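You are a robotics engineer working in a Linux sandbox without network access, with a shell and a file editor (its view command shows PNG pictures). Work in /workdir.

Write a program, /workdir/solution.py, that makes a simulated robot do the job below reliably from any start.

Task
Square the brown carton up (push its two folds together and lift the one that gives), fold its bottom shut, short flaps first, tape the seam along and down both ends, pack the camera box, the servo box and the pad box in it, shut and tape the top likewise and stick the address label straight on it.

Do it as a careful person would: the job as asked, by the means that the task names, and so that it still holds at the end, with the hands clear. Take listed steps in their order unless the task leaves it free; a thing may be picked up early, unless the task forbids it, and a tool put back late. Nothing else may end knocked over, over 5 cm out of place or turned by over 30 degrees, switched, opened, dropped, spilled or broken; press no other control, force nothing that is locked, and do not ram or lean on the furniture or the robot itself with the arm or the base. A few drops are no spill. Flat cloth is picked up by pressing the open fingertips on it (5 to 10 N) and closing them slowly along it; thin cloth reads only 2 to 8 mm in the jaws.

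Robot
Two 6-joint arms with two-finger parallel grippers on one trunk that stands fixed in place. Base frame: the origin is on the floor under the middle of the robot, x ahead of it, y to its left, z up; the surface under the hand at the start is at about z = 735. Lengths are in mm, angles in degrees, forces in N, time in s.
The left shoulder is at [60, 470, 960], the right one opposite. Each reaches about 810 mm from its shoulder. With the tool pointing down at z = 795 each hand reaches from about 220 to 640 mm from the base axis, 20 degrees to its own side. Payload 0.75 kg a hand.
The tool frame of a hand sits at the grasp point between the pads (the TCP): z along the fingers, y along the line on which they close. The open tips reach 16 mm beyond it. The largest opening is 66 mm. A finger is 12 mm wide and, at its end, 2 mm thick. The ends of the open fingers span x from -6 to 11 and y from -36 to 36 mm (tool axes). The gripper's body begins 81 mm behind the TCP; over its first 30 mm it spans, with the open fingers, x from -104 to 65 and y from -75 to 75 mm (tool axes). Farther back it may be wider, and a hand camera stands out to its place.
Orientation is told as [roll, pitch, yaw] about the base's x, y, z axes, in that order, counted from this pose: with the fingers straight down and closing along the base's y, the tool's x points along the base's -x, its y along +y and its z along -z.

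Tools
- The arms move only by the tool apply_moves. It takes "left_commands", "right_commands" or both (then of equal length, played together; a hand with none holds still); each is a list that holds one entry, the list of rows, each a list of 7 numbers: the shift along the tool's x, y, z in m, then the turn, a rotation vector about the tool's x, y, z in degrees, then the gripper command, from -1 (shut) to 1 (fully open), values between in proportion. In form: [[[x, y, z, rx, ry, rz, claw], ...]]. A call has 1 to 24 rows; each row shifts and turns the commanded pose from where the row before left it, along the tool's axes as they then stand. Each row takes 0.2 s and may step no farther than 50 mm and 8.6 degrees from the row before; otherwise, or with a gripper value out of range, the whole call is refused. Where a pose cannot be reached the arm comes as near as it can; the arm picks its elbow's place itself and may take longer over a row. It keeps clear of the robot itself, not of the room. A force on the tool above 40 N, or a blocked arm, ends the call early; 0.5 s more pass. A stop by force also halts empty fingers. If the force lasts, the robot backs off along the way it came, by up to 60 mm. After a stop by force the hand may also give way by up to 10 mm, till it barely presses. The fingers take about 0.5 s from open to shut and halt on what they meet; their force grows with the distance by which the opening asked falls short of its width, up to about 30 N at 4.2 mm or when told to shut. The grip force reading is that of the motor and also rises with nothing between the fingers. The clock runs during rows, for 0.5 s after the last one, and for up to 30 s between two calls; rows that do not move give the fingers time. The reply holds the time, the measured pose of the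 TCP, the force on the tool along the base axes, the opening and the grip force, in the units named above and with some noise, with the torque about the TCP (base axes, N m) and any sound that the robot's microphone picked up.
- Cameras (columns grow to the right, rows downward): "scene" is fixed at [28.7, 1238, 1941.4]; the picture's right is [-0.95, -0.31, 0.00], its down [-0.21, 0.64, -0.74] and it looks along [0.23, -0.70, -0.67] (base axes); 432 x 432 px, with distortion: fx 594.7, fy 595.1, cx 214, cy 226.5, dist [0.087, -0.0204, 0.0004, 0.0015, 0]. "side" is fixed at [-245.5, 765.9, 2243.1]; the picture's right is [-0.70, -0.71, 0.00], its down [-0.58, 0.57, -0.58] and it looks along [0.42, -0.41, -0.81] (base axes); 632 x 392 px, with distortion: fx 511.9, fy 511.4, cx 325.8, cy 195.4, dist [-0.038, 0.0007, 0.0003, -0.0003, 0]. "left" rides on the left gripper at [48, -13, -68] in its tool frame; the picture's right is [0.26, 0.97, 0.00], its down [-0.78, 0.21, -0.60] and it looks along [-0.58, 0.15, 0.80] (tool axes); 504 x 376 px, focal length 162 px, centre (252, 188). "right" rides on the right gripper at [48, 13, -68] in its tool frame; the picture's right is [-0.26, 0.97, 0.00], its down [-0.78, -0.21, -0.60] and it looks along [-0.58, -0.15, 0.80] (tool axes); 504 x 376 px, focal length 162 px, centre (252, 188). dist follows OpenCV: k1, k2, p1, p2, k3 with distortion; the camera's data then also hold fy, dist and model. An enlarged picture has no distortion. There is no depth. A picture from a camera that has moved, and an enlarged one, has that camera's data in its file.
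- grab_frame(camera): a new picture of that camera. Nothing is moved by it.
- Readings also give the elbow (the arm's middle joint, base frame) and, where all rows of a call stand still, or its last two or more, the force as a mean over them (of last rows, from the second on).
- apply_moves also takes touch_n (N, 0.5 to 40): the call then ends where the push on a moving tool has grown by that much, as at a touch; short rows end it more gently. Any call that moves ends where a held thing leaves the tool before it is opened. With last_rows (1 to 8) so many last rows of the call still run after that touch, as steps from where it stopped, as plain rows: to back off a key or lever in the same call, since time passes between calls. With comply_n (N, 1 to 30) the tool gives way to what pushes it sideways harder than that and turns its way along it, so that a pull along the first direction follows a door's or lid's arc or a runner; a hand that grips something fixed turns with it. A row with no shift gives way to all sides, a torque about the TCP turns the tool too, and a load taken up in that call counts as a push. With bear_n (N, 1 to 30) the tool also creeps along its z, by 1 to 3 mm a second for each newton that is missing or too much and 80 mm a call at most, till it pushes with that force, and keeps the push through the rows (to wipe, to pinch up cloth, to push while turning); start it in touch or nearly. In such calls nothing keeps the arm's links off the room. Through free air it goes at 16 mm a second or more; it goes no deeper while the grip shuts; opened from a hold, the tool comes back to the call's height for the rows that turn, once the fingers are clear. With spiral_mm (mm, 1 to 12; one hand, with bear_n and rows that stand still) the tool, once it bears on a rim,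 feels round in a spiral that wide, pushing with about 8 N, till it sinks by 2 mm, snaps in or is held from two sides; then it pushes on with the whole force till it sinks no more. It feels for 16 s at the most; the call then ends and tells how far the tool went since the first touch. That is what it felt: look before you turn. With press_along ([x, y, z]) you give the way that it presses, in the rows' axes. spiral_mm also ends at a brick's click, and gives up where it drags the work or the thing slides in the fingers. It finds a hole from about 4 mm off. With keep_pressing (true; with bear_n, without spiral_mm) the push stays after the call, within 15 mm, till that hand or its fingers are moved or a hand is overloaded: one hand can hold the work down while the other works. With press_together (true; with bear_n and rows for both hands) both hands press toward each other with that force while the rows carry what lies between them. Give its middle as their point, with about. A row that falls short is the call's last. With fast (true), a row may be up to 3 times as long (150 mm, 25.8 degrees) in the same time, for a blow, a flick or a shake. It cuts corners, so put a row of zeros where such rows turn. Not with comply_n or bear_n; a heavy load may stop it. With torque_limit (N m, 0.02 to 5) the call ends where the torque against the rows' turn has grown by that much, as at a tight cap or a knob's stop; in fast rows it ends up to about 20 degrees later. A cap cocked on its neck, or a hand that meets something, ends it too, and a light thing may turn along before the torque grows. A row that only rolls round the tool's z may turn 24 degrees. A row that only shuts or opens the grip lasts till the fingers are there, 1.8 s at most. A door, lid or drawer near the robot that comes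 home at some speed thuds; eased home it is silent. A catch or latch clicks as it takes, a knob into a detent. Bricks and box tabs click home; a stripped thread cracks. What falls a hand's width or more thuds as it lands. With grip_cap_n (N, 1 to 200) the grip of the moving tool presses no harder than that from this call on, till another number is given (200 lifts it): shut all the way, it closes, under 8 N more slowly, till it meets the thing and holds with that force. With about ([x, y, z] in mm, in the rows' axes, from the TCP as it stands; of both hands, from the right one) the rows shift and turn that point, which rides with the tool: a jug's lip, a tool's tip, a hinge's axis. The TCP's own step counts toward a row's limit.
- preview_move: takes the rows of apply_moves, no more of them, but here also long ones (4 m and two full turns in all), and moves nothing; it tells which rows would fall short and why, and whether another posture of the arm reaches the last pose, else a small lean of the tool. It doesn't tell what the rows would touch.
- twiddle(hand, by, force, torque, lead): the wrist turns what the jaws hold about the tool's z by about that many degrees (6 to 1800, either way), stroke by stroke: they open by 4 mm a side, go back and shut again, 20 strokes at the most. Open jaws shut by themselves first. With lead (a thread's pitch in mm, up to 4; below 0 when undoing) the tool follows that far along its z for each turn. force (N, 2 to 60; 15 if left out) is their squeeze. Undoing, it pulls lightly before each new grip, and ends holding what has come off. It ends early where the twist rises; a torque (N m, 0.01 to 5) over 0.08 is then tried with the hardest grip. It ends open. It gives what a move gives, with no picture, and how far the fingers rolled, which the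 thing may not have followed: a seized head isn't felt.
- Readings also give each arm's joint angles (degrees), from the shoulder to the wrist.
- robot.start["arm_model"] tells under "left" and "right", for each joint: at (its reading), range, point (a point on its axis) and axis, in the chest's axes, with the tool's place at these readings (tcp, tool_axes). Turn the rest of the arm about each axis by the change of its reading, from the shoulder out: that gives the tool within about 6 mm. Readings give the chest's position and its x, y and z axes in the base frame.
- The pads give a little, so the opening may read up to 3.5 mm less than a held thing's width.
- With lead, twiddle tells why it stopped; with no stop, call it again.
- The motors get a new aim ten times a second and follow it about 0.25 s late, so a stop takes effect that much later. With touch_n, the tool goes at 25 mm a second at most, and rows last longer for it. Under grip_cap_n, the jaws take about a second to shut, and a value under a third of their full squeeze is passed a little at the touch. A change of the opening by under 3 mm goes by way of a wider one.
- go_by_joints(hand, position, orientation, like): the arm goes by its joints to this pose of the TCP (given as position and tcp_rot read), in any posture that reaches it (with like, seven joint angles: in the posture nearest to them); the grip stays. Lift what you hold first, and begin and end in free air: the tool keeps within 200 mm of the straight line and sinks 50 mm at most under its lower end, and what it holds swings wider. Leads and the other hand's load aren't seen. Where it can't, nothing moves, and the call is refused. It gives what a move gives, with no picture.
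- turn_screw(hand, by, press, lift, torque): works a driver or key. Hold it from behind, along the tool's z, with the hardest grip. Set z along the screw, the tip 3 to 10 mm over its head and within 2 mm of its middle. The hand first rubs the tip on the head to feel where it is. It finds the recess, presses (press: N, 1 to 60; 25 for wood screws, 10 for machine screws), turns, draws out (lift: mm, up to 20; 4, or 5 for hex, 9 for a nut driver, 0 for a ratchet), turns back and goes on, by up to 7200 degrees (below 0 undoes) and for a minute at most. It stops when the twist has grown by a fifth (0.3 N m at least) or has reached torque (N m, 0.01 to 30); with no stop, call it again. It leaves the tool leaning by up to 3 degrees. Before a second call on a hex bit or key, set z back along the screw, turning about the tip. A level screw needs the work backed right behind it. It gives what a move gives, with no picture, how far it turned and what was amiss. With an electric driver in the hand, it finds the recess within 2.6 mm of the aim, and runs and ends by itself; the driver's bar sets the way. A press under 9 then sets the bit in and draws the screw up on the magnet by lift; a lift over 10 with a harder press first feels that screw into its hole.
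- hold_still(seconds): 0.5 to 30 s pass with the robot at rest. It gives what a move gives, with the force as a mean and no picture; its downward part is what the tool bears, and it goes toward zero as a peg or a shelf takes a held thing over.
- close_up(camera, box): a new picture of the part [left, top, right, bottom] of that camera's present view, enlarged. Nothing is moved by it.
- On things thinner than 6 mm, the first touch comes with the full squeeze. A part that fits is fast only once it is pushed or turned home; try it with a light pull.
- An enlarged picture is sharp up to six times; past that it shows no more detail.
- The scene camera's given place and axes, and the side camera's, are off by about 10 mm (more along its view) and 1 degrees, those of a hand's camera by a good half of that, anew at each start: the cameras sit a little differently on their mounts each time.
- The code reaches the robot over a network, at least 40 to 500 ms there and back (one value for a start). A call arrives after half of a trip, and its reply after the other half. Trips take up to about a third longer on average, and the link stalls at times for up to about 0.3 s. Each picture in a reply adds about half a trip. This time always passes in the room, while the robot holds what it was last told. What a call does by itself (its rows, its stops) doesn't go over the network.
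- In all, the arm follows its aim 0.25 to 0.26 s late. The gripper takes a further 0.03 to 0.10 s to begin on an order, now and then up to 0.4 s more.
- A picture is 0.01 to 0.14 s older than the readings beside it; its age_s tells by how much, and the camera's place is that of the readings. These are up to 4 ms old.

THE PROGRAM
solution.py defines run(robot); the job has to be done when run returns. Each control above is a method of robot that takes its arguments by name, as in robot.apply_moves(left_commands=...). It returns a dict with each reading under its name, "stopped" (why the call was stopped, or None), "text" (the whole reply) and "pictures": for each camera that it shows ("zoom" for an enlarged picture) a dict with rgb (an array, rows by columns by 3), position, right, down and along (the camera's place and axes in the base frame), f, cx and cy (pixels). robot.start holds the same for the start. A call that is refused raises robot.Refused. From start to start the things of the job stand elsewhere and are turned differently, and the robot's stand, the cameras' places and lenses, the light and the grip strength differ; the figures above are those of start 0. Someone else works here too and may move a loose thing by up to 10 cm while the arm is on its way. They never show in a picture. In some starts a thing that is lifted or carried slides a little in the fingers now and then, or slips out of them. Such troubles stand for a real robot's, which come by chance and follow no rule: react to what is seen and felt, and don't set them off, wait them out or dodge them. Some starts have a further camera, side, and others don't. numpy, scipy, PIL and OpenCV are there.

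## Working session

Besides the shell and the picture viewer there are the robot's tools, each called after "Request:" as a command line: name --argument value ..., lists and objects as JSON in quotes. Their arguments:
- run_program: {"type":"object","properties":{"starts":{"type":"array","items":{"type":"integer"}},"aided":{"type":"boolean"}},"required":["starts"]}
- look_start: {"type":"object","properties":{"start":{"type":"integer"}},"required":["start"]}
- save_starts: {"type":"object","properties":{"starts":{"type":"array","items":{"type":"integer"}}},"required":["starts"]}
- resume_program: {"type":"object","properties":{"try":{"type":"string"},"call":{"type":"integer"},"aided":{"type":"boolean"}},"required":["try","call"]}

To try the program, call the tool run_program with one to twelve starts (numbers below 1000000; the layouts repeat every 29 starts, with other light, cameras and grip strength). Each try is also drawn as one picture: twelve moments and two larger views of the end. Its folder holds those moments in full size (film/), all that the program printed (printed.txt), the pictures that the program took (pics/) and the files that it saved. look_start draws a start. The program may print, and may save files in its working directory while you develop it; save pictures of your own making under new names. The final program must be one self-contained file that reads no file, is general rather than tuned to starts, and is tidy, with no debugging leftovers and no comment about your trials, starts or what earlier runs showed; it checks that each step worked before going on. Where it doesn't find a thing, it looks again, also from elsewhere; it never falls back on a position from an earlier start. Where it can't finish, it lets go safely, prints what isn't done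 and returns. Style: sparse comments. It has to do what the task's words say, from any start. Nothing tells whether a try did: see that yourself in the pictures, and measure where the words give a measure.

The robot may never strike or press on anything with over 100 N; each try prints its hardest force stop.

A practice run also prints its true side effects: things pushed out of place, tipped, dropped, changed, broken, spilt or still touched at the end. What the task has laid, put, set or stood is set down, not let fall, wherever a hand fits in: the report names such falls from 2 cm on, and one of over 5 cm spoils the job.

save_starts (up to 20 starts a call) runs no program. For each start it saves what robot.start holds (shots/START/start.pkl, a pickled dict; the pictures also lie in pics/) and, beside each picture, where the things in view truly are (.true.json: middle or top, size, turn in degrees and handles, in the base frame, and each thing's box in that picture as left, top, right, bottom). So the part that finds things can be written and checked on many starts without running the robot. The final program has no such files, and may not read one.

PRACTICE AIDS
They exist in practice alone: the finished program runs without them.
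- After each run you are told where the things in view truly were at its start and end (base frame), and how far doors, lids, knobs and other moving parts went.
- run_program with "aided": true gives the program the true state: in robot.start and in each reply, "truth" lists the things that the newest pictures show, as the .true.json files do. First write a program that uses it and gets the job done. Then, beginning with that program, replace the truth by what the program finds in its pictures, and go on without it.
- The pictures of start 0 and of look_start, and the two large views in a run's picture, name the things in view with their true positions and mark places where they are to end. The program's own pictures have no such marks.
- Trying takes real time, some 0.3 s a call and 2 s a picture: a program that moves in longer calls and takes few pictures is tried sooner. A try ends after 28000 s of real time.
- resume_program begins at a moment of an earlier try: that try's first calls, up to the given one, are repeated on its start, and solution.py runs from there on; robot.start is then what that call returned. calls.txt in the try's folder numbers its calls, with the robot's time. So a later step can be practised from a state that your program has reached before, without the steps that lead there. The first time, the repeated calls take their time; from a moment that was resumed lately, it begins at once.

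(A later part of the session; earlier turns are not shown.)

```bash
cd /workdir; cat dev/src/e_plan.py; sed -n 1,330p dev/src/f_job.py
```

```text
# ---------------------------------------------------------------- planning

def lack(value, wanted):
    return np.maximum(wanted - value, 0)


def overreach(poses, limit=588):
    return max(lack(limit, norm(wrist_reach(pose))) for pose in poses)


DRIFT = 9  # how far sliding and folding push the carton to the left


def gripping(gun, up=0):
    return GUN_GRIPPED.pose(RIGHT, gun.R, gun.at(up=up), 40)


def overload(*poses):
    """By how many N m the right shoulder, holding the gun, passes what it lifts with ease."""
    loads = []
    for pose in poses:
        q = postures(pose)[0]
        p, R, axes, pivots = chain(RIGHT, q)
        loads.append(6.3 * levers(RIGHT, q)[1] + torques(axes, pivots, p + 60 * R[:, 0], -GUN_WEIGHT * EZ)[1])
    return lack(10.15, max(loads))


def gun_rests(bench, gun, shifts, turns):
    """Places for the gun near a given one, their costs, and the points that gun and hand take up at each."""
    rests, costs, points = [], [], []
    for far, way, yaw in [(0, 0, 0), *product(shifts, range(-150, -29, 30), turns)]:
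        rest = Frame(*(gun.at() + far * level(way))[:2], gun.yaw + yaw, gun.z)
        rests.append(rest)
        points.append(np.vstack([hand_points(gripping(rest)), edge_points(put(GUN_BODY, rest))]))
        crowding = lack(bench.gap(points[-1], 'carton', 'tape gun', *BOXES).min(), 8) + lack(rest.x, bench.edge + 40)
        costs.append((far > 0) * (4 + .1 * far + .1 * abs(yaw) + 3 * crowding))
    return rests, np.array(costs), np.array(points)


def plan_station(bench, gun):
    """Where the carton is to stand for taping and packing, and where the gun is to rest beside it."""
    rests, costs, points = gun_rests(bench, gun, (20, 36, 60, 85), (0, -10, 10))
    costs += [50 * overload(gripping(rest)) for rest in rests]
    envelope, plans = [upright(block(LONG + 2 * CARD, SHORT + 2 * CARD, 220, 100), 0, 0, -70)], []
    for x, y, slant in product(range(385, 446, 10), range(-70, 21, 10), (-4, -1, 2)):
        high = Frame(x, y, heading(vec(x, y, 0) - shoulder(RIGHT)) - 90 + slant, RIM_BOTTOM_UP)
        low = high._replace(z=RIM_UPRIGHT)
        near_end, far_end = rolling(low, GUN_GRIPPED, *NEAR_END), rolling(low, GUN_GRIPPED, *FAR_END)
        swept = np.vstack([carried_points(far_end, GUN_GRIPPED, GUN_BODY), hand_points(far_end)])
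        beside = costs + 2 * lack(distance(put(envelope, high), points).min(1), 15)
        cost = (50 * overload(near_end, far_end) + .25 * overreach([Pose(LEFT, low.at(31, 10, -60), DOWN)], 594)
                + 2 * lack(x, bench.edge + 72) + lack(bench.gap(swept, 'carton', 'tape gun', *BOXES).min(), 15)
                + .01 * abs(x - 400) + .1 * abs(slant))
        plans.append((cost + beside.min(), high.shifted(0, -DRIFT), rests[beside.argmin()]))
    return min(plans)[1:]


def plan_return(bench, home):
    """Where the gun can be left beside the finished carton, as near as may be to where it lay at first."""
    rests, costs, points = gun_rests(bench, home, (18, 28, 38), (0, -10, 10, 20))
    return rests[np.argmin(costs + 3 * lack(distance(bench.bulk['carton'], points).min(1), 15))]


def squaring_poses(flat):
    middle = flat._replace(z=TABLE + CARD + SHORT / 2)
    return ([stopping(flat, LEFT, 25, -15), bracing(flat, LEFT, 92), lifting(flat, RIGHT, 3).moved(32 * flat.e)]
            + [lifting(flat, RIGHT, angle) for angle in (3, 90)] + [straddling(flat, RIGHT, 0, 92)] + clamping(middle, 36, 0))


def flat_sweep(flat, goal):
    """The room for sliding the flat carton to a goal and for the wall that leans out as it is squared."""
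    leaning_wall = put([upright(block(50, 253, 20, 25), -135, 0, 40)], goal)
    return [part for t in (0, .33, .67, 1) for part in put(KINDS['carton'].bulk, flat.toward(goal, t))] + leaning_wall


def plan_flat(bench, flat):
    """Where the flat carton can be squared; its present place, if that will do."""
    boxes, plans = [part for name in BOXES for part in bench.bulk[name]], []
    for goal in [flat] + [Frame(*place) for place in product(range(370, 471, 20), range(30, 241, 15), (-90, -80))]:
        poses = squaring_poses(goal)
        outline = edge_points(flat_sweep(flat, goal)[1:])
        hands = np.vstack([hand_points(pose) for pose in poses])
        cost = (overreach(poses, 585) + lack(goal.x, bench.edge + 95) + 2 * lack(10, abs(goal.yaw + 84))
                + lack(bench.gap(outline, 'carton', 'robot', *BOXES).min(), 12)
                + lack(bench.gap(hands, 'carton', *BOXES).min(), 12)
                + .15 * lack(distance(boxes, np.vstack([outline, hands])).min(), 15)
                + 3 * (goal != flat) + .02 * norm(goal.at() - flat.at()))
        plans.append((cost, goal))
    return min(plans)[1]


def plan_box(bench, name, place, station, keep_out):
    """The nearest place for a box that is out of the way, in easy reach and can be slid to."""
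    solid = bench.bulk[name][0][0]
    radius, outline = norm(solid.half[:2]), edge_points(put([upright(solid, 0, 0, 0)], place))[::4] - place.at()
    shifts = np.array([ZERO] + [far * level(way) for far, way in product(range(25, 201, 15), range(0, 360, 12))])
    goals = place.at() + shifts
    reach = norm((goals - shoulder(LEFT))[:, :2], axis=1)
    room = [bench.gap((place.at() + t * shifts)[:, None] + outline, name).min(1) for t in (0, .25, .5, .75, 1)]
    cost = (lack(580, reach) + lack(reach, 250) + lack(goals[:, 0], bench.edge + radius)
            + lack(norm((goals - station.at())[:, :2], axis=1), 235)
            + 3 * lack(np.min(room[1:], 0), min(8, room[0][0])))
    if keep_out:
        cost += lack(distance(keep_out, goals[:, None] + outline).min(1), 12)
    cost[1:] += 4 + .04 * norm(shifts[1:], axis=1) + .4 * lack(room[-1][1:], 30) + .3 * lack(555, reach[1:])
    return Frame(*goals[cost.argmin()][:2], place.yaw, place.z)


# ---------------------------------------------------------------- the job

MIDDLE = vec(480, 0, TABLE)
OPEN, TUCKED, SPRUNG, SHUT = (0, 0, 0, 0), (0, 86, 0, 86), (50, 88, 50, 88), (90, 90, 90, 90)
SPREAD = -48, 0, -48, 0


class Workplace(Body):
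    """Finds things and gets about between them."""

    def __init__(self, robot):
        super().__init__(robot)
        self.bench, self.places, self.held = Bench(), {}, {}
        self.carton, self.shear, self.flaps = None, 2, OPEN
        self.carton_views = []

    def approach(self, *path):
        """Brings a hand to the first pose of a path, in the posture that suits all of it."""
        hand, jaw = path[0].hand, 66 if path[0].jaw is None else path[0].jaw
        if hand in self.held:
            raise Trouble(f'the {hand} hand is not free')
        if jaw < self.arms[hand].jaw:
            self.jaws(hand, jaw)
        self.travel(hand, easiest_posture(path)[1], self.bench.gap)
        if jaw > self.arms[hand].jaw:
            self.jaws(hand, jaw)

    def approach_both(self, *legs):
        for path in zip(*legs):
            self.approach(*path)

    def rest(self, *hands):
        for hand in hands or SIDE:
            self.approach(resting(hand))

    def note(self, name, place):
        self.places[name] = place
        self.bench.bulk[name] = put(KINDS[name].bulk, place)
        return place

    def spot(self, name, views, guess=None):
        """A thing's place, near the guess or else anywhere; None if the views do not show it."""
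        kind = KINDS[name]

        def shape(x):
            return put(kind.parts, Frame(*x, kind.z))

        if guess is None:
            allowed = self.bench.gap(GRID + (kind.z + 5) * EZ, name, 'unknown') > 5
            guess = search(views, shape, kind.look, kind.yaws, vec(*MIDDLE[:2], kind.z), allowed)
            allowed &= norm(GRID[..., :2] - guess[:2], axis=-1) < 60
            guess = search(views, shape, kind.look, kind.yaws, vec(*guess[:2], kind.z), allowed)
        x, support = fit(views, shape, kind.look, guess[:3], (15, 15, 10))
        within = np.vstack([.6 * solid.points @ axes.T + middle for solid, axes, middle in shape(x)])
        if any(share > .5 and kind.look.colour(view.colours(within)).mean() > .15 for view, share in zip(views, support)):
            return Frame(*x, kind.z)

    def find(self, name, views=None):
        """Looks where the thing was last seen, then all over the table, then from other places."""
        hand, known = KINDS[name].hand, self.places.get(name)
        place = known and self.spot(name, self.look(known.at(), 320 if name == 'carton' else 190, [hand]), known)
        place = place or self.spot(name, views or self.look(MIDDLE, 750, [hand]))
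        for x, y in (340, 340), (300, 500), (440, 200), (300, 150), (480, 440):
            if not place:
                self.approach(lookout(hand, x, y))
                place = self.spot(name, self.look(MIDDLE, 750, [hand]))
        if not place:
            raise Trouble(f'the {name} is nowhere to be seen')
        return self.note(name, place)

    def come_near(self, name, path_to):
        """Hovers at a thing till it is seen to be still there; path_to gives the hand's poses for a place."""
        for _ in range(4):
            place = self.places[name]
            path = path_to(place)
            self.approach(*path)
            if self.find(name).near(place, 10, 8) and norm(self.arms[path[0].hand].goal.p - path[0].p) < 5:
                return self.places[name]
        raise Trouble(f'the {name} does not stay put')

    def fit_carton(self, shape, guesses, spread, height):
        """The best fit from the guesses at the carton's state, of which the first is the likeliest."""
        place, near = self.carton[:3], self.carton._replace(z=height).at()
        for strayed in False, True:
            if strayed:
                self.approach_both([lookout(hand, 300, 440) for hand in SIDE])
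            views = self.look(near, 300)
            if strayed:
                yaws, around = self.carton.yaw + np.arange(-60, 61, 10), norm(GRID - near * (1, 1, 0), axis=-1) < 160
                place = search(views[2:] or views, lambda x: shape(vec(*x, *guesses[0])), CARTON_LOOK, yaws, near, around)
            fits = [fit(views, shape, CARTON_LOOK, (*place, *guess), spread, (28, 16, 8, 4, 2.5)) for guess in guesses]
            x, support = max(fits, key=lambda f: f[1].sum() + .05 * (f is fits[0]))
            if np.sort(support)[-2:].mean() > .35:
                self.bench.bulk['carton'], self.carton_views = shape(x), views
                return x
        raise Trouble('the carton is not as it should be')

    def locate_lying(self, *shears):
        x = self.fit_carton(lying_carton, [[shear] for shear in shears], (20, 20, 8, 15), TABLE + 70)
        self.carton, self.shear = Frame(*x[:3]), x[3]
        return self.carton

    def locate(self, *states):
        """The standing carton's rim; states are the flap angles that it may have."""
        rim = self.carton.z
        x = self.fit_carton(lambda x: standing_carton(x, rim), [(90, *flaps) for flaps in states or [self.flaps]],
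                            (15, 15, 6, 1.5, 8, 8, 8, 8), rim - 40)
        self.carton, self.flaps = Frame(*x[:3], rim), x[4:]
        return self.carton

    def in_hand(self, hand, parts, look, grip):
        """How a held thing has slid in the fingers: along them, across them and in pitch."""
        view, tool = self.view(hand), self.pose(hand)
        fits = [fit([view], lambda x: placed(placed(parts, *grip.slid(*x)), tool.R, tool.p), look,
                    (0, 0, pitch, 0), (6, 3, 6, 3), (12, 8, 4, 2, 1)) for pitch in (0, -12, 12, -24)]
        x, support = max(fits, key=lambda f: f[1][0] - .003 * abs(f[0][2]))
        return x[:3] if support[0] > .35 else ZERO


class Job(Workplace):
    def __init__(self, robot):
        super().__init__(robot)
        self.station = self.gun_home = self.gun_rest = None
        self.overfold = 134

    def attempt(self, step, *arguments):
        for tries_left in (2, 1, 0):
            try:
                return step(*arguments)
            except Trouble:
                self.let_go()
                if not tries_left:
                    raise

    def let_go(self):
        """Backs both hands off, sets down what they hold and parks them."""
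        for hand, action in product(SIDE, (self.back_off, self.set_down, self.set_down, self.rest)):
            with suppress(Trouble):
                action(hand)

    def back_off(self, hand):
        if hand not in self.held:
            now = self.arms[hand].goal
            self.go(within_reach(now.moved(45 * EZ - 25 * now.R[:, 2])), speed=80)

    def set_down(self, hand):
        name, _ = self.held.get(hand, (None, None))
        if name == 'label':
            self.lay_label()
        elif name and self.opening(hand) > 12:
            self.put_gun() if name == 'tape gun' else self.put_box_back()
        self.forget_load(hand)

    def forget_load(self, hand):
        self.held.pop(hand, None)
        self.arms[hand].weight, self.arms[hand].contact = 0, TIP

    # Getting ready

    def calibrate(self):
        """Fits the errors of arms and cameras to many views of the flat carton."""
        kind = KINDS['carton']

        def shape(x):
            return put(kind.parts, Frame(*x))

        for hand in SIDE:
            self.approach(lookout(hand))
        guess = search(self.look(MIDDLE, 750), shape, kind.look, kind.yaws, MIDDLE, GRID[..., 0] < 700)
        target = Frame(*guess).at(SHORT / 2)
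        before, views = self.look(target, 300), []
        for hand in SIDE:
            for q in calibration_postures(hand, target, self.bench.gap):
                self.travel(hand, q, self.bench.gap)
                views.append(self.view(hand))
            self.approach(lookout(hand))
        views = before + views + self.look(target, 300)
        self.rig.values[:] = 0
        x, support = fit(views, shape, kind.look, guess, (30, 30, 8), (55, 40, 25, 12, 6, 3, 2), self.rig)
        if np.median(support) < .4 or np.abs(support[:len(before)] - support[-len(before):]).max() > .3:
            self.rig.values[:] = 0
            raise Trouble('the views of the carton disagree')
        self.note('carton', Frame(*x))
        return views

    def survey(self):
        self.bench, self.places = Bench(), {}
        views = self.calibrate()
        overview = self.look(MIDDLE, 750)
        for name in 'tape gun', 'label', *BOXES:
            self.find(name, overview)
        self.bench.map(views + overview)
        self.gun_home = self.places['tape gun']
        self.station, self.gun_rest = plan_station(self.bench, self.gun_home)

    def nudge_gun(self):
        if self.places['tape gun'].near(self.gun_rest, 10, 6):
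            return
        grip = self.grip_gun()
        self.go(self.arms[RIGHT].goal.moved(12 * EZ), grip.pose(RIGHT, self.gun_rest.R, self.gun_rest.at(up=12)), speed=50)
        self.lower_gun(grip)
        self.approach(lookout(RIGHT))

    def slide_box(self, name, keep_out=()):
        """Draws a box out of the way and into reach, with the fingertips on its top."""
        top = BOXES[name][2] / 2

        def press(place, up, force=0):
            return pressing(LEFT, place.at(up=top + up) - 7 * way, force, 26)

        for _ in range(5):
            place = self.places[name]
            goal = plan_box(self.bench, name, place, self.station, keep_out)
            if goal.near(place, 1, 1):
                return
            way = unit(goal.at() - place.at())
            self.approach(press(place, 60), press(place, 0), press(goal, 0))
            if self.find(name).near(place, 8, 10):
                self.go(press(place, 8))
                self.go(press(place, 1), press(place, -1, 4), speed=30)
                self.go(press(goal, -1, 4), speed=60)
                self.go(press(goal, 3), press(goal, 70), speed=80)
                self.note(name, goal)
                self.jaws(LEFT, 66)
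                self.find(name)

    def make_room(self):
        """Moves the boxes and the flat carton to where the work needs them."""
        for _ in range(4):
            flat = self.places['carton']
            goal = plan_flat(self.bench, flat)
            hands = [part for pose in squaring_poses(goal) for part in placed(GRIPPER + FINGERS, pose.R, pose.p)]
            for name in sorted(BOXES, key=lambda name: -self.places[name].y):
                self.slide_box(name, flat_sweep(flat, goal) + hands)
            if flat.near(goal, 10, 4):
                break
            self.approach_both(dragging(flat, 70), dragging(flat, 0), dragging(goal, 0))
            if self.find('carton').near(flat, 10, 4):
                self.go(dragging(flat, 12))
                self.go(dragging(flat, 2), dragging(flat, -1, 6), speed=30)
                self.go(*[dragging(flat.toward(goal, t), -1, 6) for t in (.25, .5, .75, 1)], speed=60)
                self.go(dragging(goal, 3), dragging(goal, 80), speed=80)
                self.note('carton', goal)
            self.rest()
            self.find('carton')
        self.carton = self.places['carton']

    # Making the carton up

    def pry(self, hand):
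        """Pushes the folds together and, if the one on this hand's side gives, lifts it."""
        self.make_room()
        flat, stop = self.carton if hand == RIGHT else self.carton.shifted(SHORT, 0, 180), OTHER[hand]
        apart = [stopping(flat, stop, 0, -18), lifting(flat, hand, 2.5).moved(30 * flat.e)]
        above = [pose.moved(55 * EZ) for pose in apart]
        squeeze = [[stopping(flat, stop, 0, 7), lifting(flat, hand, angle)] for angle in (2.5, 2.5, 7, 11, 15, 20, 25)]
        rise = [[stopping(flat, stop, angle), lifting(flat, hand, angle)] for angle in range(30, 96, 5)]
        self.approach_both(above, apart, rise[-1])
        if not self.find('carton').near(self.carton, 5, 2):
            return
        self.go([pose.moved(10 * EZ) for pose in apart], speed=60)
        self.trim(*SIDE)
        self.go(apart, *squeeze, speed=28)
        x, support = fit(self.look(flat.at(75, 0, 30), 300), lying_carton, CARTON_LOOK, (*flat[:3], 22), (4, 4, 2, 15))
        if x[3] < 12 or support.max() < .4:
            self.go(*squeeze[:1:-1], apart, above, speed=60)
            self.rest()
            self.find('carton')
            return
        self.go(*rise, speed=80)
        self.carton = flat._replace(yaw=self.carton.yaw)
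        self.wait(4)
        self.go(*rise[:3:-1], [stopping(flat, stop, 50, -20), lifting(flat, hand, 35)], speed=80)
        self.go([above[0], lifting(flat, hand, 35).moved(50 * flat.e)])
        self.rest()
        self.locate_lying(90 + 45 * SIDE[hand], 90 + 65 * SIDE[hand], 90 + 88 * SIDE[hand])

    def bend_past_square(self):
        """Bends the open tube so far that it springs back to square."""
        hand = RIGHT if self.shear < 90 else LEFT
        flat, stop, start = self.carton.shifted(0, 0, 180 * (hand == LEFT)), OTHER[hand], 90 - abs(self.shear - 90)
        slant = easiest((0, -.2, .2, .7), lambda slant: [[straddling(flat, hand, slant, a)] for a in (start - 8, 70, 92)])
        apart = [bracing(flat, stop, start, off=18), straddling(flat, hand, slant, start, off=45)]
        rise = [[bracing(flat, stop, angle, min(8, 4 * i)), straddling(flat, hand, slant, angle, min(12, 1.7 * i))]
                for i, angle in enumerate(np.linspace(start, 92, 10))]
        over = [shearing(flat, stop, angle, 0, force) for angle, force in np.linspace((92, 12), (self.overfold, 5), 9)]
        away = rise[-1][0].moved(25 * EZ - 60 * flat.e)
        self.approach(apart[0].moved(50 * EZ), apart[0], rise[-1][0], away, over[0], over[-1])
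        self.approach(apart[1].moved(20 * EZ), apart[1], rise[-1][1])
        self.go(apart, speed=80)
        self.go(*rise, speed=60)
        self.go(away, away.moved(150 * EZ), shearing(flat, stop, 92, 30), shearing(flat, stop, 92, 10))
        self.go(shearing(flat, stop, 92, 1), over[0], speed=30)
        self.go(straddling(flat, hand, slant, 92))
        self.jaws(hand, 66)
        self.go(straddling(flat, hand, slant, 92, off=70).opened(66), speed=80)
        self.go(*over, speed=60)
        self.wait(8)
        self.go(*[shearing(flat, stop, angle, up) for angle, up in np.linspace((self.overfold, 0), (100, 12), 7)], speed=50)
        self.go(shearing(flat, stop, 100, 70))
        self.rest()
        self.locate_lying(90, 70, 110, self.shear)
        self.overfold = np.clip(self.overfold + (self.shear - 90) * SIDE[hand], 120, 150)

    def square(self):
        for hand in RIGHT, RIGHT, RIGHT, LEFT, RIGHT, LEFT, RIGHT, LEFT:
            if abs(self.shear - 90) < 5:
                return
            if sin(self.shear) < .4:
                self.pry(hand)
            else:
                self.bend_past_square()
        raise Trouble('the carton does not stay square')

    def check_squeeze(self):
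        """Hands that have lost the carton between them come closer than they are meant to."""
        spans = [norm(left.p - right.p) for left, right in (map(self.pose, SIDE), (arm.goal for arm in self.arms.values()))]
        if spans[0] < spans[1] - 5:
            raise Trouble('the carton is not firm between the hands')

    def tip_over(self):
        middle = self.carton.shifted(SHORT / 2 * cos(self.shear))._replace(z=TABLE + CARD + SHORT / 2)
        goal = Frame(max(self.station.x, self.bench.edge + 90), self.station.y + 30, -90, RIM_BOTTOM_UP)
        high, down = goal._replace(z=TABLE + 172), goal._replace(z=goal.z - 51)

        def clamp(frame, roll, up=0):
            return clamping(frame._replace(z=frame.z + up), roll, -3, 10)

        carry = [clamp(middle, 36, 65)] + [clamp(high, roll) for roll in (26, 6, -14, -34, -54)]
        self.approach_both(clamping(middle._replace(z=middle.z + 50), 36, 50), clamping(middle, 36, 25), *carry)
```

```bash
cd /workdir; sed -n 330,705p dev/src/f_job.py; cat dev/src/g_run.py
```

```text
        self.approach_both(clamping(middle._replace(z=middle.z + 50), 36, 50), clamping(middle, 36, 25), *carry)
        self.go(clamping(middle, 36, 25), clamping(middle, 36, 8))
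        self.trim(*SIDE)
        self.go(clamping(middle, 36, 0), clamp(middle, 36), clamp(middle, 36, 15), speed=30)
        self.check_squeeze()
        self.go(*carry, speed=100)
        self.carton, self.flaps = goal, OPEN
        self.go(clamp(down, -54), speed=50)
        self.go(clamping(down, -54, 0), clamping(down, -54, 15), speed=40)
        self.go(clamping(down._replace(z=down.z + 80), -30, 100))
        self.rest()

    def stand_up(self):
        """Tips the tube over so that its bottom flaps point up."""
        if self.carton.z == TABLE:
            self.locate_lying(90, 65, 115)
            self.square()
            self.tip_over()
        self.locate()

    def fold_short_flaps(self):
        """Bends each in while the other hand backs the carton, then both well past level, so that they stay down."""
        rim, before = self.carton, self.flaps

        def both(*at):
            return [tucking(rim, hand, *at) for hand in SIDE]

        deep = [both(*at) for at in ((33, 0), (24, -22), (18, -34), (12, -42))]
        self.approach_both(both(-42, 95, 22), both(-25, -8, 22), both(10, 50, 22), *deep)
        for hand in RIGHT, LEFT:
            backing = [tucking(rim, OTHER[hand], *at, 22) for at in ((-30, 60), (-25, -8), (-6, -8))]
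            self.go([tucking(rim, hand, -30, 55, 22), backing[0]], *backing[1:], speed=80)
            self.go(*[tucking(rim, hand, *at) for at in ((10, 50, 22), (32, 25), (33, 0))], speed=50)
            self.go([tucking(rim, hand, 15, 70, 22), backing[1]], [tucking(rim, hand, -30, 70, 22), backing[0]], speed=100)
        self.go(both(0, 70), both(33, 50), deep[0], speed=80)
        self.go(*deep[1:], speed=40)
        self.wait(8)
        self.go(both(30, -5), both(20, 95), speed=100)
        self.rest()
        self.locate((before[0], 86, before[2], 86), (before[0], 15, before[2], 86), (before[0], 86, before[2], 15), before)
        if min(self.flaps[1::2]) < 55:
            raise Trouble('a short flap still stands')

    def go_to_station(self):
        """Slides and turns the carton by an upright long flap."""
        goal = self.station._replace(z=self.carton.z)
        for _ in range(3):
            rim = self.carton
            if rim.near(goal, 10, 4):
                return
            way = [pinching(rim.toward(goal, t), 2, 0) for t in np.linspace(0, 1, 8)]
            self.approach(pinching(rim, 70, 44), *way)
            self.go(pinching(rim, 0, 44), speed=80)
            self.jaws(LEFT, 0)
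            self.go(*way, speed=80)
            self.jaws(LEFT, 40)
            self.go(pinching(goal, 70, 40))
            self.carton = goal
            self.rest(LEFT)
            self.locate()
        if not self.carton.near(goal, 25, 8):
            raise Trouble('the carton cannot be moved into place')

    def fold_long_flaps(self):
        rim, before = self.carton, self.flaps
        start = min(*before[::2], 0) - 25
        above = [pose.moved(60 * EZ) for pose in folding(rim, start, 92)]
        self.approach_both(above, folding(rim, start, 65), folding(rim, 94))
        self.go(folding(rim, start, 90), folding(rim, start + 5, 65), speed=80)
        self.go(*[folding(rim, angle) for angle in np.linspace(start + 15, 94, 12)], speed=60)
        self.wait(5)
        self.go(folding(rim, 60), folding(rim, 0, 80), speed=100)
        self.rest()
        self.locate(SPRUNG, (0, 86, 0, 86), before)
        if min(self.flaps[::2]) < 30:
            raise Trouble('a long flap does not stay folded')

    def turn_over(self):
        rim = self.carton
        middle = rim._replace(z=rim.z - 56.5)
        high, down = self.station._replace(yaw=rim.yaw, z=TABLE + 185), self.station._replace(yaw=rim.yaw, z=TABLE + 56)

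        def pinch(frame, roll, tilt, up=0):
            return flipping(frame._replace(z=frame.z + up), roll, tilt, -1, 10)

        above = flipping(middle._replace(z=middle.z + 60), 0, 30, 45)
        carry = [pinch(middle, 0, 36, 20), *[pinch(high, roll, 12 * cos(roll)) for roll in range(0, 181, 15)]]
        carry += [pinch(down, 180, -30, 24)]
        self.approach_both(above, pinch(middle, 0, 38), *carry)
        self.go(flipping(middle, 0, 38, 18), flipping(middle, 0, 38, 6))
        self.go(flipping(middle, 0, 38, 0), pinch(middle, 0, 38), speed=30)
        self.go(*carry, speed=100)
        self.carton, self.flaps = down._replace(z=RIM_UPRIGHT), OPEN
        self.go(pinch(down, 180, -32), speed=30)
        self.go(flipping(down._replace(z=down.z + 2), 180, -32, 3), flipping(down._replace(z=down.z + 9), 180, -32, 25), speed=40)
        self.go(flipping(down._replace(z=down.z + 110), 180, -15, 60))
        self.rest()
        self.locate()

    # Taping

    def grip_gun(self):
        gun = self.come_near('tape gun', lambda gun: [gripping(gun, 90), gripping(gun), gripping(gun, 180)])
        self.go(gripping(gun, 30), speed=100)
        self.trim(RIGHT)
        self.go(gripping(gun), speed=60)
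        if not 17 < self.jaws(RIGHT, 0) < 26:
            self.jaws(RIGHT, 40)
            raise Trouble('the handle is not between the fingers')
        self.held[RIGHT] = 'tape gun', GUN_GRIPPED
        self.arms[RIGHT].weight = GUN_WEIGHT
        return GUN_GRIPPED

    def gun_grip(self):
        """How the gun now sits in the hand."""
        grip = self.held[RIGHT][1]
        slip = self.in_hand(RIGHT, GUN_RED, HELD_GUN_LOOK, grip)
        if np.abs(slip).max() > 1.2:
            grip = grip.slid(*slip)
            self.held[RIGHT] = 'tape gun', grip
        self.arms[RIGHT].contact = grip.p + grip.R @ GUN_ROLLER
        return grip

    def lower_gun(self, grip):
        down = grip.pose(RIGHT, self.gun_rest.R, self.gun_rest.at())
        self.go(down.moved(10 * EZ), speed=100)
        self.go(down.moved(-3 * EZ), speed=25)
        self.forget_load(RIGHT)
        self.go(down.moved(-EZ), speed=25)
        self.jaws(RIGHT, 40)
        self.note('tape gun', self.gun_rest)
        self.go(down.moved(130 * EZ))

    def take_gun(self):
        grip, rim = self.grip_gun(), self.carton
        self.go(self.arms[RIGHT].goal.moved(180 * EZ), speed=100)
        stations = (170, 70, 0), FAR_END, (125, 12, 0), (0, 12, 12), (-125, 12, 58), NEAR_END
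        self.swing(RIGHT, WRIST_OVER, easiest_posture([rolling(rim, grip, *at) for at in stations])[1])

    def put_gun(self):
        grip, rim, hand = self.gun_grip(), self.carton, self.arms[RIGHT].goal
        over = grip.pose(RIGHT, self.gun_rest.R, self.gun_rest.at(up=180))
        if hand.R[2, 2] > -.7:
            along = (hand.p + hand.R @ self.arms[RIGHT].contact - rim.at()) @ rim.e
            self.roll((np.clip(1.3 * along, -180, 170), 70, 0), (170, 70, 0), speed=120)
            self.swing(RIGHT, WRIST_OVER, postures(over)[0])
            grip = self.gun_grip()
        self.go(grip.pose(RIGHT, self.gun_rest.R, self.gun_rest.at(up=40)))
        self.lower_gun(grip)

    def roll(self, *stations, push=ZERO, twist=0, deeper=ZERO, speed=25):
        """Moves the roller through (along, up, lean) stations."""
        poses = [rolling(self.carton, self.held[RIGHT][1], *at, push, twist) for at in stations]
        self.go(*[pose._replace(p=pose.p + deeper) for pose in poses], speed=speed)

    def lay(self, *stations, push, twist=0, speed=25):
        """Rolls over a stretch, bearing down more each time, till the tape is heard to run."""
        for extra in 0, 3.5, 7:
            if extra:
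                self.roll(stations[0], deeper=-3 * unit(push))
            self.heard.clear()
            self.roll(*stations, push=push, twist=twist, deeper=extra * unit(push), speed=speed)
            if 'snap' in self.heard:
                raise Trouble('the tape has parted')
            if 'rip' in self.heard:
                return
        raise Trouble('the tape does not take')

    def tape_far_end(self):
        _, low, lean = FAR_END
        self.roll((160, 40, -5), FAR_END, speed=150)
        self.gun_grip()
        self.roll((135, low, lean), speed=50)
        self.roll((125, low, lean))
        self.lay(*[(125, up, lean) for up in np.linspace(low, -7, 7)], push=-5.5 * self.carton.e, twist=-5)
        self.roll((127, -7, lean))
        self.roll((127, 18, -20), (105, 18, 0), speed=40)

    def tape_seam(self):
        rim, push = self.carton, -8 * EZ
        self.gun_grip()
        self.roll((105, 12, 0))
        self.lay((105, 10, 0), (85, 10, 4), (65, 10, 8), push=push)
        self.go(holding(rim, 0), holding(rim, 40).moved(-15 * rim.e), speed=60)
        self.go(steadying(rim, 60).moved(70 * rim.w - 40 * rim.e))
        for stretch in ((65, 8), (20, 11)), ((20, 11), (-30, 14)), ((-30, 14), (-70, 19)):
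            self.lay(*[(along, 10, lean) for along, lean in stretch], push=push, speed=40)
        self.go(steadying(rim, 30), steadying(rim, 0), steadying(rim, -2, 15), speed=80)
        self.lay((-70, 10, 19), (-105, 10, 25), push=push, speed=40)

    def tape_near_end(self):
        """Rolls the tape down the near wall and draws it over the blade."""
        _, low, lean = NEAR_END
        self.roll((-108, 14, 30), (-130, 14, 50), (-130, -16, lean), speed=40)
        self.gun_grip()
        self.roll((-125, -16, lean))
        self.lay(*[(-125, up, lean) for up in np.linspace(-16, low, 7)], push=5 * self.carton.e, twist=7)
        self.roll((-132, low, lean), speed=40)
        for along, lean in zip(range(-145, -251, -15), (48, 38, 30, 24, 20, 17, 15, 15)):
            self.roll((along, low, lean), speed=60)
            if 'snap' in self.heard:
                return
        raise Trouble('the tape is not cut')

    def is_taped(self):
        """Whether the flaps are down and the tape's hue stands out from the card on top and at both ends."""
        self.approach(inspecting(self.carton))
        rim = self.locate(SHUT, SPRUNG)
        patches = [(rim.at(along, 0, CARD), EZ) for along in (-75, 0, 75)]
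        patches += [(rim.at(end * (END + CARD / 2), 0, -25), end * rim.e) for end in (-1, 1)]
        contrasts = [max(strip_contrast(view, *patch, rim.w) for view in self.carton_views) for patch in patches]
        return min(self.flaps[::2]) > 78 and min(contrasts) > .02

    def tape(self, last):
        rim = self.locate(self.flaps, SPRUNG, SHUT)
        if min(self.flaps[::2]) > 70 and self.is_taped():
            return
        self.take_gun()
        self.approach(holding(rim, 90), holding(rim, 0))
        self.go(holding(rim, 10), speed=60)
        self.go(holding(rim, -1, 19), speed=30)
        self.tape_far_end()
        self.tape_seam()
        self.tape_near_end()
        self.go(steadying(rim, 0), steadying(rim, 60).moved(60 * rim.w))
        self.rest(LEFT)
        if last:
            self.bench.bulk['carton'] = standing_carton(vec(*rim[:3], 90, *SHUT), rim.z)
            self.gun_rest = plan_return(self.bench, self.gun_home)
        self.put_gun()
        if not self.is_taped():
            raise Trouble('the tape does not run along the seam and down both ends')

    # Packing

    def spread_long_flaps(self):
        rim = self.carton
        self.approach_both(spreading(rim, 8, 130), spreading(rim, 10), spreading(rim, -90))
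        self.go(spreading(rim, 9, 90), spreading(rim, 10), speed=100)
        self.go(*[spreading(rim, angle) for angle in range(-10, -91, -10)], speed=60)
        self.wait(5)
        self.go(spreading(rim, -55), spreading(rim, -28, 60), spreading(rim, 0, 110), speed=100)
        self.rest()
        self.locate(SPREAD, OPEN)
        if max(self.flaps[::2]) > -25:
            raise Trouble('a long flap does not stay open')

    def plan_pick(self, name, place):
        """The grip and the hand's poses, from above the box to its seat."""
        _, width, height = BOXES[name]
        plans = []
        for grip, yaw in product(box_grips(name, height), (0, 180)):
            R, jaw = turn(yaw * EZ) @ place.R, min(66, width + 18)
            above, down, lifted = (within_reach(grip.pose(LEFT, R, place.at(up=up), jaw), limit=596) for up in (65, 0, 190))
            path = [above, down, lifted, *packing(self.carton, name, grip, height)]
            room = self.bench.gap(hand_points(down), name).min()
            present = norm(turn_between(self.arms[LEFT].goal.R, above.R)) < 15
            plans.append((min(easiest_posture(path)[0], 20) - lack(room, 8) + 15 * present, grip, path))
        return max(plans, key=lambda plan: plan[0])[1:]

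    def put_box_back(self):
        name, grip = self.held[LEFT]
        place, now = self.places[name], self.arms[LEFT].goal
        over, down = (within_reach(grip.pose(LEFT, place.R, place.at(up=up)), limit=596) for up in (190, 0))
        self.go(within_reach(now.moved((over.p - now.p) * EZ)), over, down.moved(20 * EZ))
        self.go(down, speed=30)
        self.forget_load(LEFT)
        self.jaws(LEFT, 66)
        self.go(down.moved(80 * EZ))

    def pack(self, name):
        _, width, height = BOXES[name]
        kind, rim = KINDS[name], self.locate()
        self.find(name)
        self.slide_box(name)
        place = self.come_near(name, lambda place: self.plan_pick(name, place)[1])
        grip, path = self.plan_pick(name, place)
        self.go(path[1].moved(25 * EZ), speed=100)
        self.trim(LEFT)
        self.go(path[1], speed=50)
        if abs(self.jaws(LEFT, 0) - width + 1.5) > 5:
            self.jaws(LEFT, path[1].jaw)
            raise Trouble(f'the {name} is not between the fingers')
        self.held[LEFT] = name, grip
        self.note(name, place._replace(yaw=heading((path[1].R @ grip.R)[:, 0])))
        self.go(path[2].opened(0), *packing(rim, name, grip, height)[:2])
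        self.go(packing(rim, name, grip, height)[2], speed=80)
        look = kind.look._replace(outside=neither(kind.look.inside, black))
        grip = grip.slid(*self.in_hand(LEFT, kind.parts, look, grip))
        way = packing(rim, name, grip, height)
        self.go(way[3], speed=60)
        self.trim(LEFT)
        self.go(way[4], speed=40)
        self.jaws(LEFT, width + 5)
        del self.held[LEFT], self.bench.bulk[name]
        self.go(*way[3:0:-1], speed=100)
        self.jaws(LEFT, 66)
        along, across, _ = SEATS[name]
        seat = rim.shifted(along, across, 90)
        _, support = fit([self.view(LEFT)], lambda x: put(kind.parts, Frame(*x, FLOOR + height / 2)), kind.look, seat[:3], (8, 8, 6))
        self.rest(LEFT)
        if support.max() < .2:
            raise Trouble(f'the {name} is not in the carton')

    # The label

    def take_label(self):
        """Peels the label off its feeder by its free edge."""
        def way(label, grip):
            return ([label_pinch(label, grip, *at) for at in ((-75, 70, 58, 24), (-40, 0), (-80, 130))]
                    + [label_pinch(label_seat(self.carton), grip, *at) for at in LAYING])

        label = self.find('label')
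        roll = easiest((0, 180), lambda roll: [[pose] for pose in way(label, roll)])
        label = self.come_near('label', lambda label: way(label, roll))
        self.go(label_pinch(label, roll, -65, 0))
        self.trim(RIGHT)
        self.go(label_pinch(label, roll, -40, 0), speed=40)
        self.jaws(RIGHT, 0)
        self.go(label_pinch(label, roll, -60, 12), label_pinch(label, roll, -80, 60), speed=40)
        self.held[RIGHT] = 'label', roll
        self.go(label_pinch(label, roll, -80, 130), label_pinch(label_seat(self.carton), roll, *LAYING[0]))
        if self.spot('label', self.look(label.at(), 150, [RIGHT]), label):
            self.forget_load(RIGHT)
            raise Trouble('the label has stayed on its feeder')

    def lay_label(self):
        """Lays the label down, the far edge first, and draws the fingers away from it."""
        way = [label_pinch(label_seat(self.carton), self.held[RIGHT][1], *at) for at in LAYING]
        self.forget_load(RIGHT)
        self.go(way[1])
        self.go(*way[2:-1], speed=30)
        self.go(way[-1], speed=80)
        self.rest(RIGHT)

    def label_on(self, rim):
        """The label's place along and across the carton's top and its skew; None if it is not there."""
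        top, views = rim._replace(z=rim.z + CARD), self.look(rim.at(), 170)
        fits = [fit(views, lambda x: put(LABEL, top.shifted(*x)), LABEL_LOOK, (along, LABEL_SEAT[1], 0), (15, 10, 8),
                    (24, 12, 6, 3)) for along in LABEL_SEAT[0] + vec(0, -30, 30)]
        x, support = max(fits, key=lambda f: f[1].sum())
        return x if support.max() > .45 else None

    def stick_label(self):
        rim = self.locate(SHUT)
        if self.label_on(rim) is None:
            self.take_label()
            self.lay_label()
        place = self.label_on(rim)
        if place is not None:
            spots = [place[:2] + (along, across) for along in (42, 21, 0, -21, -42) for across in (0, 27, -27)]
            self.approach(dabbing(rim, *spots[0], 70), *[dabbing(rim, *spot, 0) for spot in spots[2::6]])
            self.dab(rim, *spots)
            self.go(self.arms[LEFT].goal.moved(15 * EZ), dabbing(rim, 30, 60, 80))
            self.rest(LEFT)
            place = self.label_on(rim)
        if place is None or abs(place[2]) > 6:
            raise Trouble('the label does not lie straight on the top')

    def dab(self, rim, *spots):
        """Presses each spot, and stays on the last."""
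        legs = [pose for spot in spots for pose in (dabbing(rim, *spot, 12), dabbing(rim, *spot, 2), dabbing(rim, *spot, -1, 8),
                                                   dabbing(rim, *spot, -1, 8), dabbing(rim, *spot, 2), dabbing(rim, *spot, 12))]
        self.go(self.arms[LEFT].goal.moved(12 * EZ), *legs[:-2], speed=50)

    def steps(self):
        return [('survey the bench', self.survey), ('make room for the carton', self.nudge_gun), ('lay the carton ready', self.make_room),
                ('square the carton', self.square), ('stand it bottom up', self.stand_up),
                ('fold the short bottom flaps', self.fold_short_flaps), ('move it beside the gun', self.go_to_station),
                ('fold the long bottom flaps', self.fold_long_flaps), ('tape the bottom', self.tape, False),
                ('turn it upright', self.turn_over), ('line it up', self.go_to_station), ('open the top', self.spread_long_flaps),
                *[(f'pack the {name}', self.pack, name) for name in BOXES],
                ('fold the short top flaps', self.fold_short_flaps), ('fold the long top flaps', self.fold_long_flaps),
                ('tape the top', self.tape, True), ('stick the label on', self.stick_label)]


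def run(robot):
    job = Job(robot)
    steps = job.steps()
    for i, (_, *step) in enumerate(steps):
        try:
            job.attempt(*step)
        except Trouble as trouble:
            print(f'Stopped, as {trouble}. Not done: ' + '; '.join(name for name, *_ in steps[i:]) + '.')
            return
    print('The carton is packed, taped and labelled.')
```

```bash
cd /workdir; cat dev/hook.py; cat dev/dry2.py; cat /tmp/t.py
```

```text
# ---- development wrapper ----
import pickle, traceback, time, json
from PIL import Image
np.set_printoptions(precision=1, suppress=True, linewidth=220)
def log(*a):
    with open('log.txt', 'a') as f: print(*a, file=f)
def short(v):
    if isinstance(v, Frame): return '(%.0f %.0f %.1f)' % v[:3]
    if isinstance(v, np.ndarray): return str(v)
    return str(v)
STATE = dict(n=0, pics=0, T={})
_call = Body.call
def call(self, control, **kw):
    t = time.time()
    try: r = _call(self, control, **kw)
    except Trouble as e: log('   REFUSED', control, str(e)[:200]); raise
    STATE['n'] += 1
    for th in r.get('truth') or []: STATE['T'][th['name'].replace('brown carton ', '')] = dict(th, n=STATE['n'])
    if control in ('apply_moves', 'go_by_joints'):
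        hands = [kw['hand']] if 'hand' in kw else [h for h in SIDE if h + '_commands' in kw]
        heard = re.findall(r'heard: (.*)', r['text']); s = ''
        for h in hands:
            p, g = self.pose(h), self.arms[h].goal
            s += ' %s %s e%s r%.1f F%s o%.1f' % (h[0], g.p.round().astype(int), p.p - g.p, norm(turn_between(p.R, g.R)), np.round(r[h + '_force']).astype(int), self.opening(h))
        log('  .', STATE['n'], '%.0fs' % r['time_s'], control[0], s, ('HEARD ' + ','.join(heard)) if heard else '', ('STOP ' + r['stopped'][:150]) if r['stopped'] else '', ('REACH ' + ' '.join(l for l in r['text'].split('\n') if 'reach' in l)[:160]) if 'reach' in r['text'] else '')
    return r
Body.call = call
def truth(name):
    T = STATE['T']; t = T.get({'carton': 'brown carton', 'tape gun': 'red tape gun', 'label': 'address label'}.get(name, name))
    if not t or STATE['n'] - t['n'] > 6: return ''
    out = 'TRUE %s %s tilt %s' % (t['centre'], t['yaw'], t['tilt'])
    if name == 'carton':
        if t['tilt'] > 60 and 'left wall' in T:
            yaw = t['yaw']; sg = -1 if yaw > 45 else 1; f = Frame(*t['centre'][:2], yaw - 180 * (sg < 0)); th = T['left wall']['now']
            out = 'TRUE (%.0f %.0f %.0f) z%.0f' % (*f.at(sg * 76.75 * cos(th), 76.75 * sin(th))[:2], f.yaw, t['centre'][2])
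        out += ' ' + ' '.join('%s%s=%.0f' % (k[0], k.split()[1][0].upper(), v['now']) for k, v in sorted(T.items()) if 'now' in v and 'punch' not in k and (abs(v['now']) > 2 and 'flap' in k or k == 'left wall') and STATE['n'] - v['n'] < 7)
    return out
_fit = fit
def fit(views, shape, look, guess, spread, *a):
    x, support = _fit(views, shape, look, guess, spread, *a)
    STATE.setdefault('fits', []).append((views, shape(x), look, support, x))
    if len(views) < 9: log('     fit', x, (support * 100).astype(int))
    else: log('     fit', x, (support * 100).astype(int), views[0].rig.values)
    return x, support
def picture(tag):
    fits = STATE.pop('fits', [])
    if not fits: return
    views, parts, look, support, x = max([f for f in fits if f[0] is fits[-1][0]], key=lambda f: f[3].sum())
    ims = []
    for v in views[:4]:
        k = 480 / v.size[0]; im = cv2.resize(np.clip(v.rgb, 0, 255).astype('u1'), None, fx=k, fy=k, interpolation=cv2.INTER_AREA)
        v.place(np.zeros(6)); i, uv, n, z = v.outline(parts); ok = v.match(parts, look, 3)[0]
        for j, p in zip(i, uv): cv2.circle(im, tuple((((p + .5) * k - .5) * 16).astype(int).tolist()), 16, (0, 255, 0) if j in ok else (255, 0, 255), -1, cv2.LINE_AA, 4)
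        ims.append(np.pad(im[:480], ((0, max(0, 480 - len(im))), (0, 0), (0, 0))))
    Image.fromarray(np.hstack(ims)).save('v%04d_%s.jpg' % (STATE['n'], tag.replace(' ', '_')), quality=85)
def traced(cls, method, show):
    f = getattr(cls, method)
    def g(self, *a, **k):
        try: out = f(self, *a, **k)
        except Trouble as e:
            log('   TROUBLE in', method, str(e)[:200]); picture(method + '_failed'); raise
        show(self, out, *a); return out
    setattr(cls, method, g)
traced(Workplace, 'find', lambda s, o, name, *a: (log('   find', name, short(o), truth(name)), picture(name)))
traced(Workplace, 'locate', lambda s, o, *a: (log('   locate', short(o), np.array(s.flaps), truth('carton')), picture('carton')))
traced(Workplace, 'locate_lying', lambda s, o, *a: (log('   lying', short(o), '%.1f' % s.shear, truth('carton')), picture('lying')))
traced(Workplace, 'in_hand', lambda s, o, *a: (log('   in_hand', o), picture('inhand')))
traced(Job, 'label_on', lambda s, o, *a: (log('   label_on', o, truth('label')), picture('label')))
traced(Job, 'calibrate', lambda s, o: (log('   calibrated', short(s.places['carton']), truth('carton')), picture('cal')))
traced(Job, 'survey', lambda s, o: log('   plan', short(s.station), short(s.gun_rest), 'edge', s.bench.edge))
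for _n in ('plan_flat', 'plan_box'):
    def _w(f, n):
        def g(*a):
            o = f(*a); log('   ' + n, a[1] if n == 'plan_box' else '', short(o)); return o
        return g
    globals()[_n] = _w(globals()[_n], _n)
_sc = strip_contrast
def strip_contrast(view, *a):
    o = _sc(view, *a); STATE.setdefault('sc', []).append(int(o * 1000)); return o
traced(Job, 'is_taped', lambda s, o: log('   is_taped', o, np.reshape(STATE.pop('sc'), (5, -1)).tolist()))
import os
def slow(n, cams=(), point=None, radius=200):
    """split moves into n-row calls, with pictures"""
    send = Body.send
    def g(self, tracks):
        for i in range(0, max(map(len, tracks.values())), n):
            send(self, {h: t[i:i + n] for h, t in tracks.items()})
            ims = []
            for c in cams:
                if c in SIDE: ims.append(self.view(c).rgb)
            if any(c not in SIDE for c in cams): ims += [v.rgb for v in self.look(point if point is not None else self.pose(list(tracks)[-1]).p, radius, ()) if v.camera in cams]
            if ims:
                Image.fromarray(np.hstack([cv2.resize(np.clip(im, 0, 255).astype('u1'), (int(im.shape[1] * 376 / im.shape[0]), 376)) for im in ims])).save('s%04d.jpg' % STATE['n'], quality=85)
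                log('      ', truth('carton'))
    Body.send = g
    return lambda: setattr(Body, 'send', send)
def run(robot):
    job = Job(robot); first = 0
    if RESUME:
        ck = pickle.load(open(RESUME, 'rb')); first = ck.pop('_i'); STATE['n'] = ck.pop('_n')
        job.rig.slots, job.rig.spread, job.rig.values = ck.pop('_rig')
        job.fixed = []
        for d in ck.pop('_fixed'): v = View.__new__(View); vars(v).update(d, rig=job.rig); job.fixed.append(v)
        for h, d in ck.pop('_arms').items(): d['command'] = Pose(*d['command']); vars(job.arms[h]).update(d)
        b = ck.pop('_bench'); job.bench.field, job.bench.edge = b[:2]; job.bench.bulk = {}
        for k, parts in b[2].items():
            job.bench.bulk[k] = []
            for d, R, t in parts: s = Solid.__new__(Solid); vars(s).update(d); job.bench.bulk[k].append((s, R, t))
        un = lambda v: Frame(*v[1:]) if isinstance(v, tuple) and len(v) and isinstance(v[0], str) and v[0] == 'F' else {k: un(x) for k, x in v.items()} if isinstance(v, dict) else v
        vars(job).update(un(ck))
    steps = job.steps()
    for i, (name, step, *args) in list(enumerate(steps))[first:LAST + 1]:
        log('===== %d %s, call %d, %.0fs, cpu %.0f' % (i, name, STATE['n'], job.reply['time_s'], time.process_time()))
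        def logged(*a):
            try: return step(*a)
            except Trouble as e: log('   TROUBLE', str(e)[:200], [f'{f.name}:{f.lineno}' for f in traceback.extract_tb(e.__traceback__)][1:4]); picture('trouble'); raise
        try: job.attempt(logged, *args) if RETRY else logged(*args)
        except Trouble: log('===== FAILED', name); return
        except Exception: log('===== CRASH', traceback.format_exc()); return
        picture('end%d' % i)
        pk = lambda v: ('F', *map(float, v)) if isinstance(v, Frame) else {k: pk(x) for k, x in v.items()} if isinstance(v, dict) else v
        ck = pk({k: v for k, v in vars(job).items() if k not in ('robot', 'reply', 'rig', 'fixed', 'arms', 'bench', 'carton_views')})
        ck.update(_i=i + 1, _n=STATE['n'], _rig=(job.rig.slots, job.rig.spread, job.rig.values), _fixed=[{k: x for k, x in vars(v).items() if k != 'rig'} for v in job.fixed],
                  _arms={h: {k: tuple(x) if k == 'command' else x for k, x in vars(a).items() if k != 'rig'} for h, a in job.arms.items()},
                  _bench=(job.bench.field.astype('f4'), job.bench.edge, {k: [(vars(s), R, t) for s, R, t in p] for k, p in job.bench.bulk.items()}))
        pickle.dump(ck, open('ck_%02d.pkl' % (i + 1), 'wb'))
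    log('===== END call %d, %.0fs' % (STATE['n'], job.reply['time_s']))
import sys, json, glob, traceback
src = ''.join(open(f).read() for f in sorted(glob.glob('/workdir/dev/src/[a-f]_*.py')))
open('/tmp/dry_src.py','w').write(src); exec(compile(src, '/tmp/dry_src.py', 'exec'))
np.set_printoptions(precision=0, suppress=True)
def layout(n):
    T = {}
    for f in glob.glob(f'/workdir/shots/{n}/pics/*.true.json'):
        for t in json.load(open(f))['things']: T[t['name']] = t
    g = lambda k, d: (*T[k]['centre'][:2], T[k]['yaw']) if k in T else d
    P = {'carton': g('brown carton', (435, 105, -90)), 'tape gun': g('red tape gun', (450, -270, 2)), 'label': g('address label', None), **{b: g(b, None) for b in BOXES}}
    P['label'] = (*P['label'][:2], P['label'][2] + 90)
    tw = g('ball of twine', None)
    return {k: Frame(*v, KINDS[k].z) for k, v in P.items()}, tw, (tw[0] - 200 if tw else np.clip(P['carton'][0] - 200, 185, 335))
fit = lambda views, shape, look, guess, *a, **k: (vec(*guess), vec(.9, .9))
class Dry(Job):
    def __init__(s, n):
        s.true, s.tw, s.edge = layout(n); s.rig = Rig(SIDE); s.arms = {h: Arm(h, s.rig) for h in SIDE}; s.t = 0
        Body.__init__ = lambda *a: None; Job.__init__(s, None); s.heard = type('H', (list,), dict(clear=lambda s: None))(['rip']); s.worst = {}
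        for h in SIDE: s.arms[h].restart(postures(lookout(h))[0], lookout(h))
    def joints(s, h): return s.arms[h].q
    def opening(s, h):
        f = sys._getframe(2).f_locals
        return s.arms[h].jaw or (f['width'] - 1.5 if 'width' in f else 21)
    def watch(s, h, q, kind):
        a = s.arms[h]; p = forward(h, q).opened(a.jaw); pts = hand_points(p); ign = ['carton'] if kind == 'go' else []
        if h in s.held and s.held[h][0] != 'label': name, grip = s.held[h]; pts = np.vstack([pts, carried_points(p, grip, KINDS[name].bulk)[::3]]); ign.append(name)
        o = s.arms[OTHER[h]].goal
        G = {k: distance(v, pts).min() for k, v in s.bench.bulk.items() if k not in ign}; G['other'] = distance(placed(GRIPPER, o.R, o.p), pts).min()
        G['robot'] = distance(s.bench.bulk['robot'], hand_points(p)).min() - 3
        if len(pts) > len(hand_points(p)): G['slab'] = distance(s.bench.bulk['robot'], pts[len(hand_points(p)):]).min()
        G['reach'] = 606 - norm(wrist_reach(p)); G['limit'] = headroom(q) + 3
        for k, v in G.items():
            if v < 4:
                fr = [f.name for f in traceback.extract_stack() if f.filename == '/tmp/dry_src.py' and f.name not in ('go', 'travel', 'approach', 'swing', '<genexpr>', 'approach_both', 'roll', 'jaws')]
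                key = (fr[-1] if fr else '', h[0], kind, k); s.worst[key] = min(s.worst.get(key, 9), v)
    def send(s, tracks):
        for i in range(len(next(iter(tracks.values())))):
            for h, t in tracks.items(): s.arms[h].row(*t[i])
            for h in tracks:
                if i % 2 == 0: s.watch(h, s.arms[h].q, 'go')
            s.t += .2
    def jump(s, h, q):
        for k in between(s.arms[h].q, q, 5): s.watch(h, k, 'jump')
        s.arms[h].restart(q, forward(h, q)); s.t += 2; return True
    def call(s, *a, **k): pass
    def look(s, *a): return []
    def view(s, *a): return None
    def calibrate(s): s.note('carton', s.true['carton']); return []
    def find(s, name, views=None): return s.note(name, s.places.get(name) or s.true[name])
    def fit_carton(s, shape, guesses, *a): x = vec(*s.carton[:3], *guesses[0]); s.bench.bulk['carton'] = shape(x); return x
    def in_hand(s, *a): return ZERO
    def is_taped(s): s.approach(inspecting(s.carton)); s.flaps = SHUT; return True
    def tape_near_end(s):
        try: Job.tape_near_end(s)
        except Trouble as e: assert 'not cut' in str(e), e
    def spot(s, *a): return None
    def label_on(s, *a): s.k = getattr(s, 'k', 0) + 1; return vec(5, -32, 0) if s.k > 1 else None
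def fake_map(b, views):
    del b.bulk['unknown']; b.edge = job.edge
    b.bulk['sheet'] = [upright(block(100, 380, 250, 100), max(job.edge + 500, 780), 0, 860)]
    if job.tw: b.bulk['twine'] = [upright(disc(40, 70), *job.tw[:2], 770)]
Bench.map = fake_map
EXPECT = {('grip_gun', 'tape gun'), ('lower_gun', 'tape gun'), ('slide_box', 'box'), ('pack', 'box'), ('take_label', 'label')}
for n in map(int, sys.argv[1:]):
    job = Dry(n); out = []
    for i, (name, step, *args) in enumerate(job.steps()):
        before = dict(job.places); job.worst = {}
        try: step(*args)
        except Trouble as e: out.append(f'{i} TROUBLE {e} {[f"{f.name}:{f.lineno}" for f in traceback.extract_tb(e.__traceback__)][1:3]}'); break
        moved = [f'{k.split()[0]}->({v.x:.0f},{v.y:.0f})' for k, v in job.places.items() if k in before and not v.near(before[k], 3, 2)]
        w = [f'{"/".join(k)}={v:.0f}' for k, v in job.worst.items() if not (k[2] == 'go' and any(k[0] == a and b in k[3] for a, b in EXPECT))]
        if moved or w: out.append(f'{i} ' + ' '.join(moved + w))
    print(f'## {n} edge {job.edge:.0f} station {job.station[:3]} {job.t:.0f}s | ' + ' | '.join(out), flush=True)
import glob
src = ''.join(open(f).read() for f in sorted(glob.glob('/workdir/dev/src/[a-f]_*.py'))); exec(src)
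np.set_printoptions(precision=0, suppress=True)
g=GUN_GRIPPED.slid(20,9,-52); print(sag(g), sag(GUN_GRIPPED.slid(0,0,3)))
rest=Frame(510,-200,0,GUN_HEIGHT)
for s in 1,.75,.5,0:
    p=laying_down(rest,g,s); gg=g.slid(0,0,52*(1-s)); print(p.p, p.p+p.R@(gg.p+gg.R@GUN_NOSE), norm(wrist_reach(p)))
```

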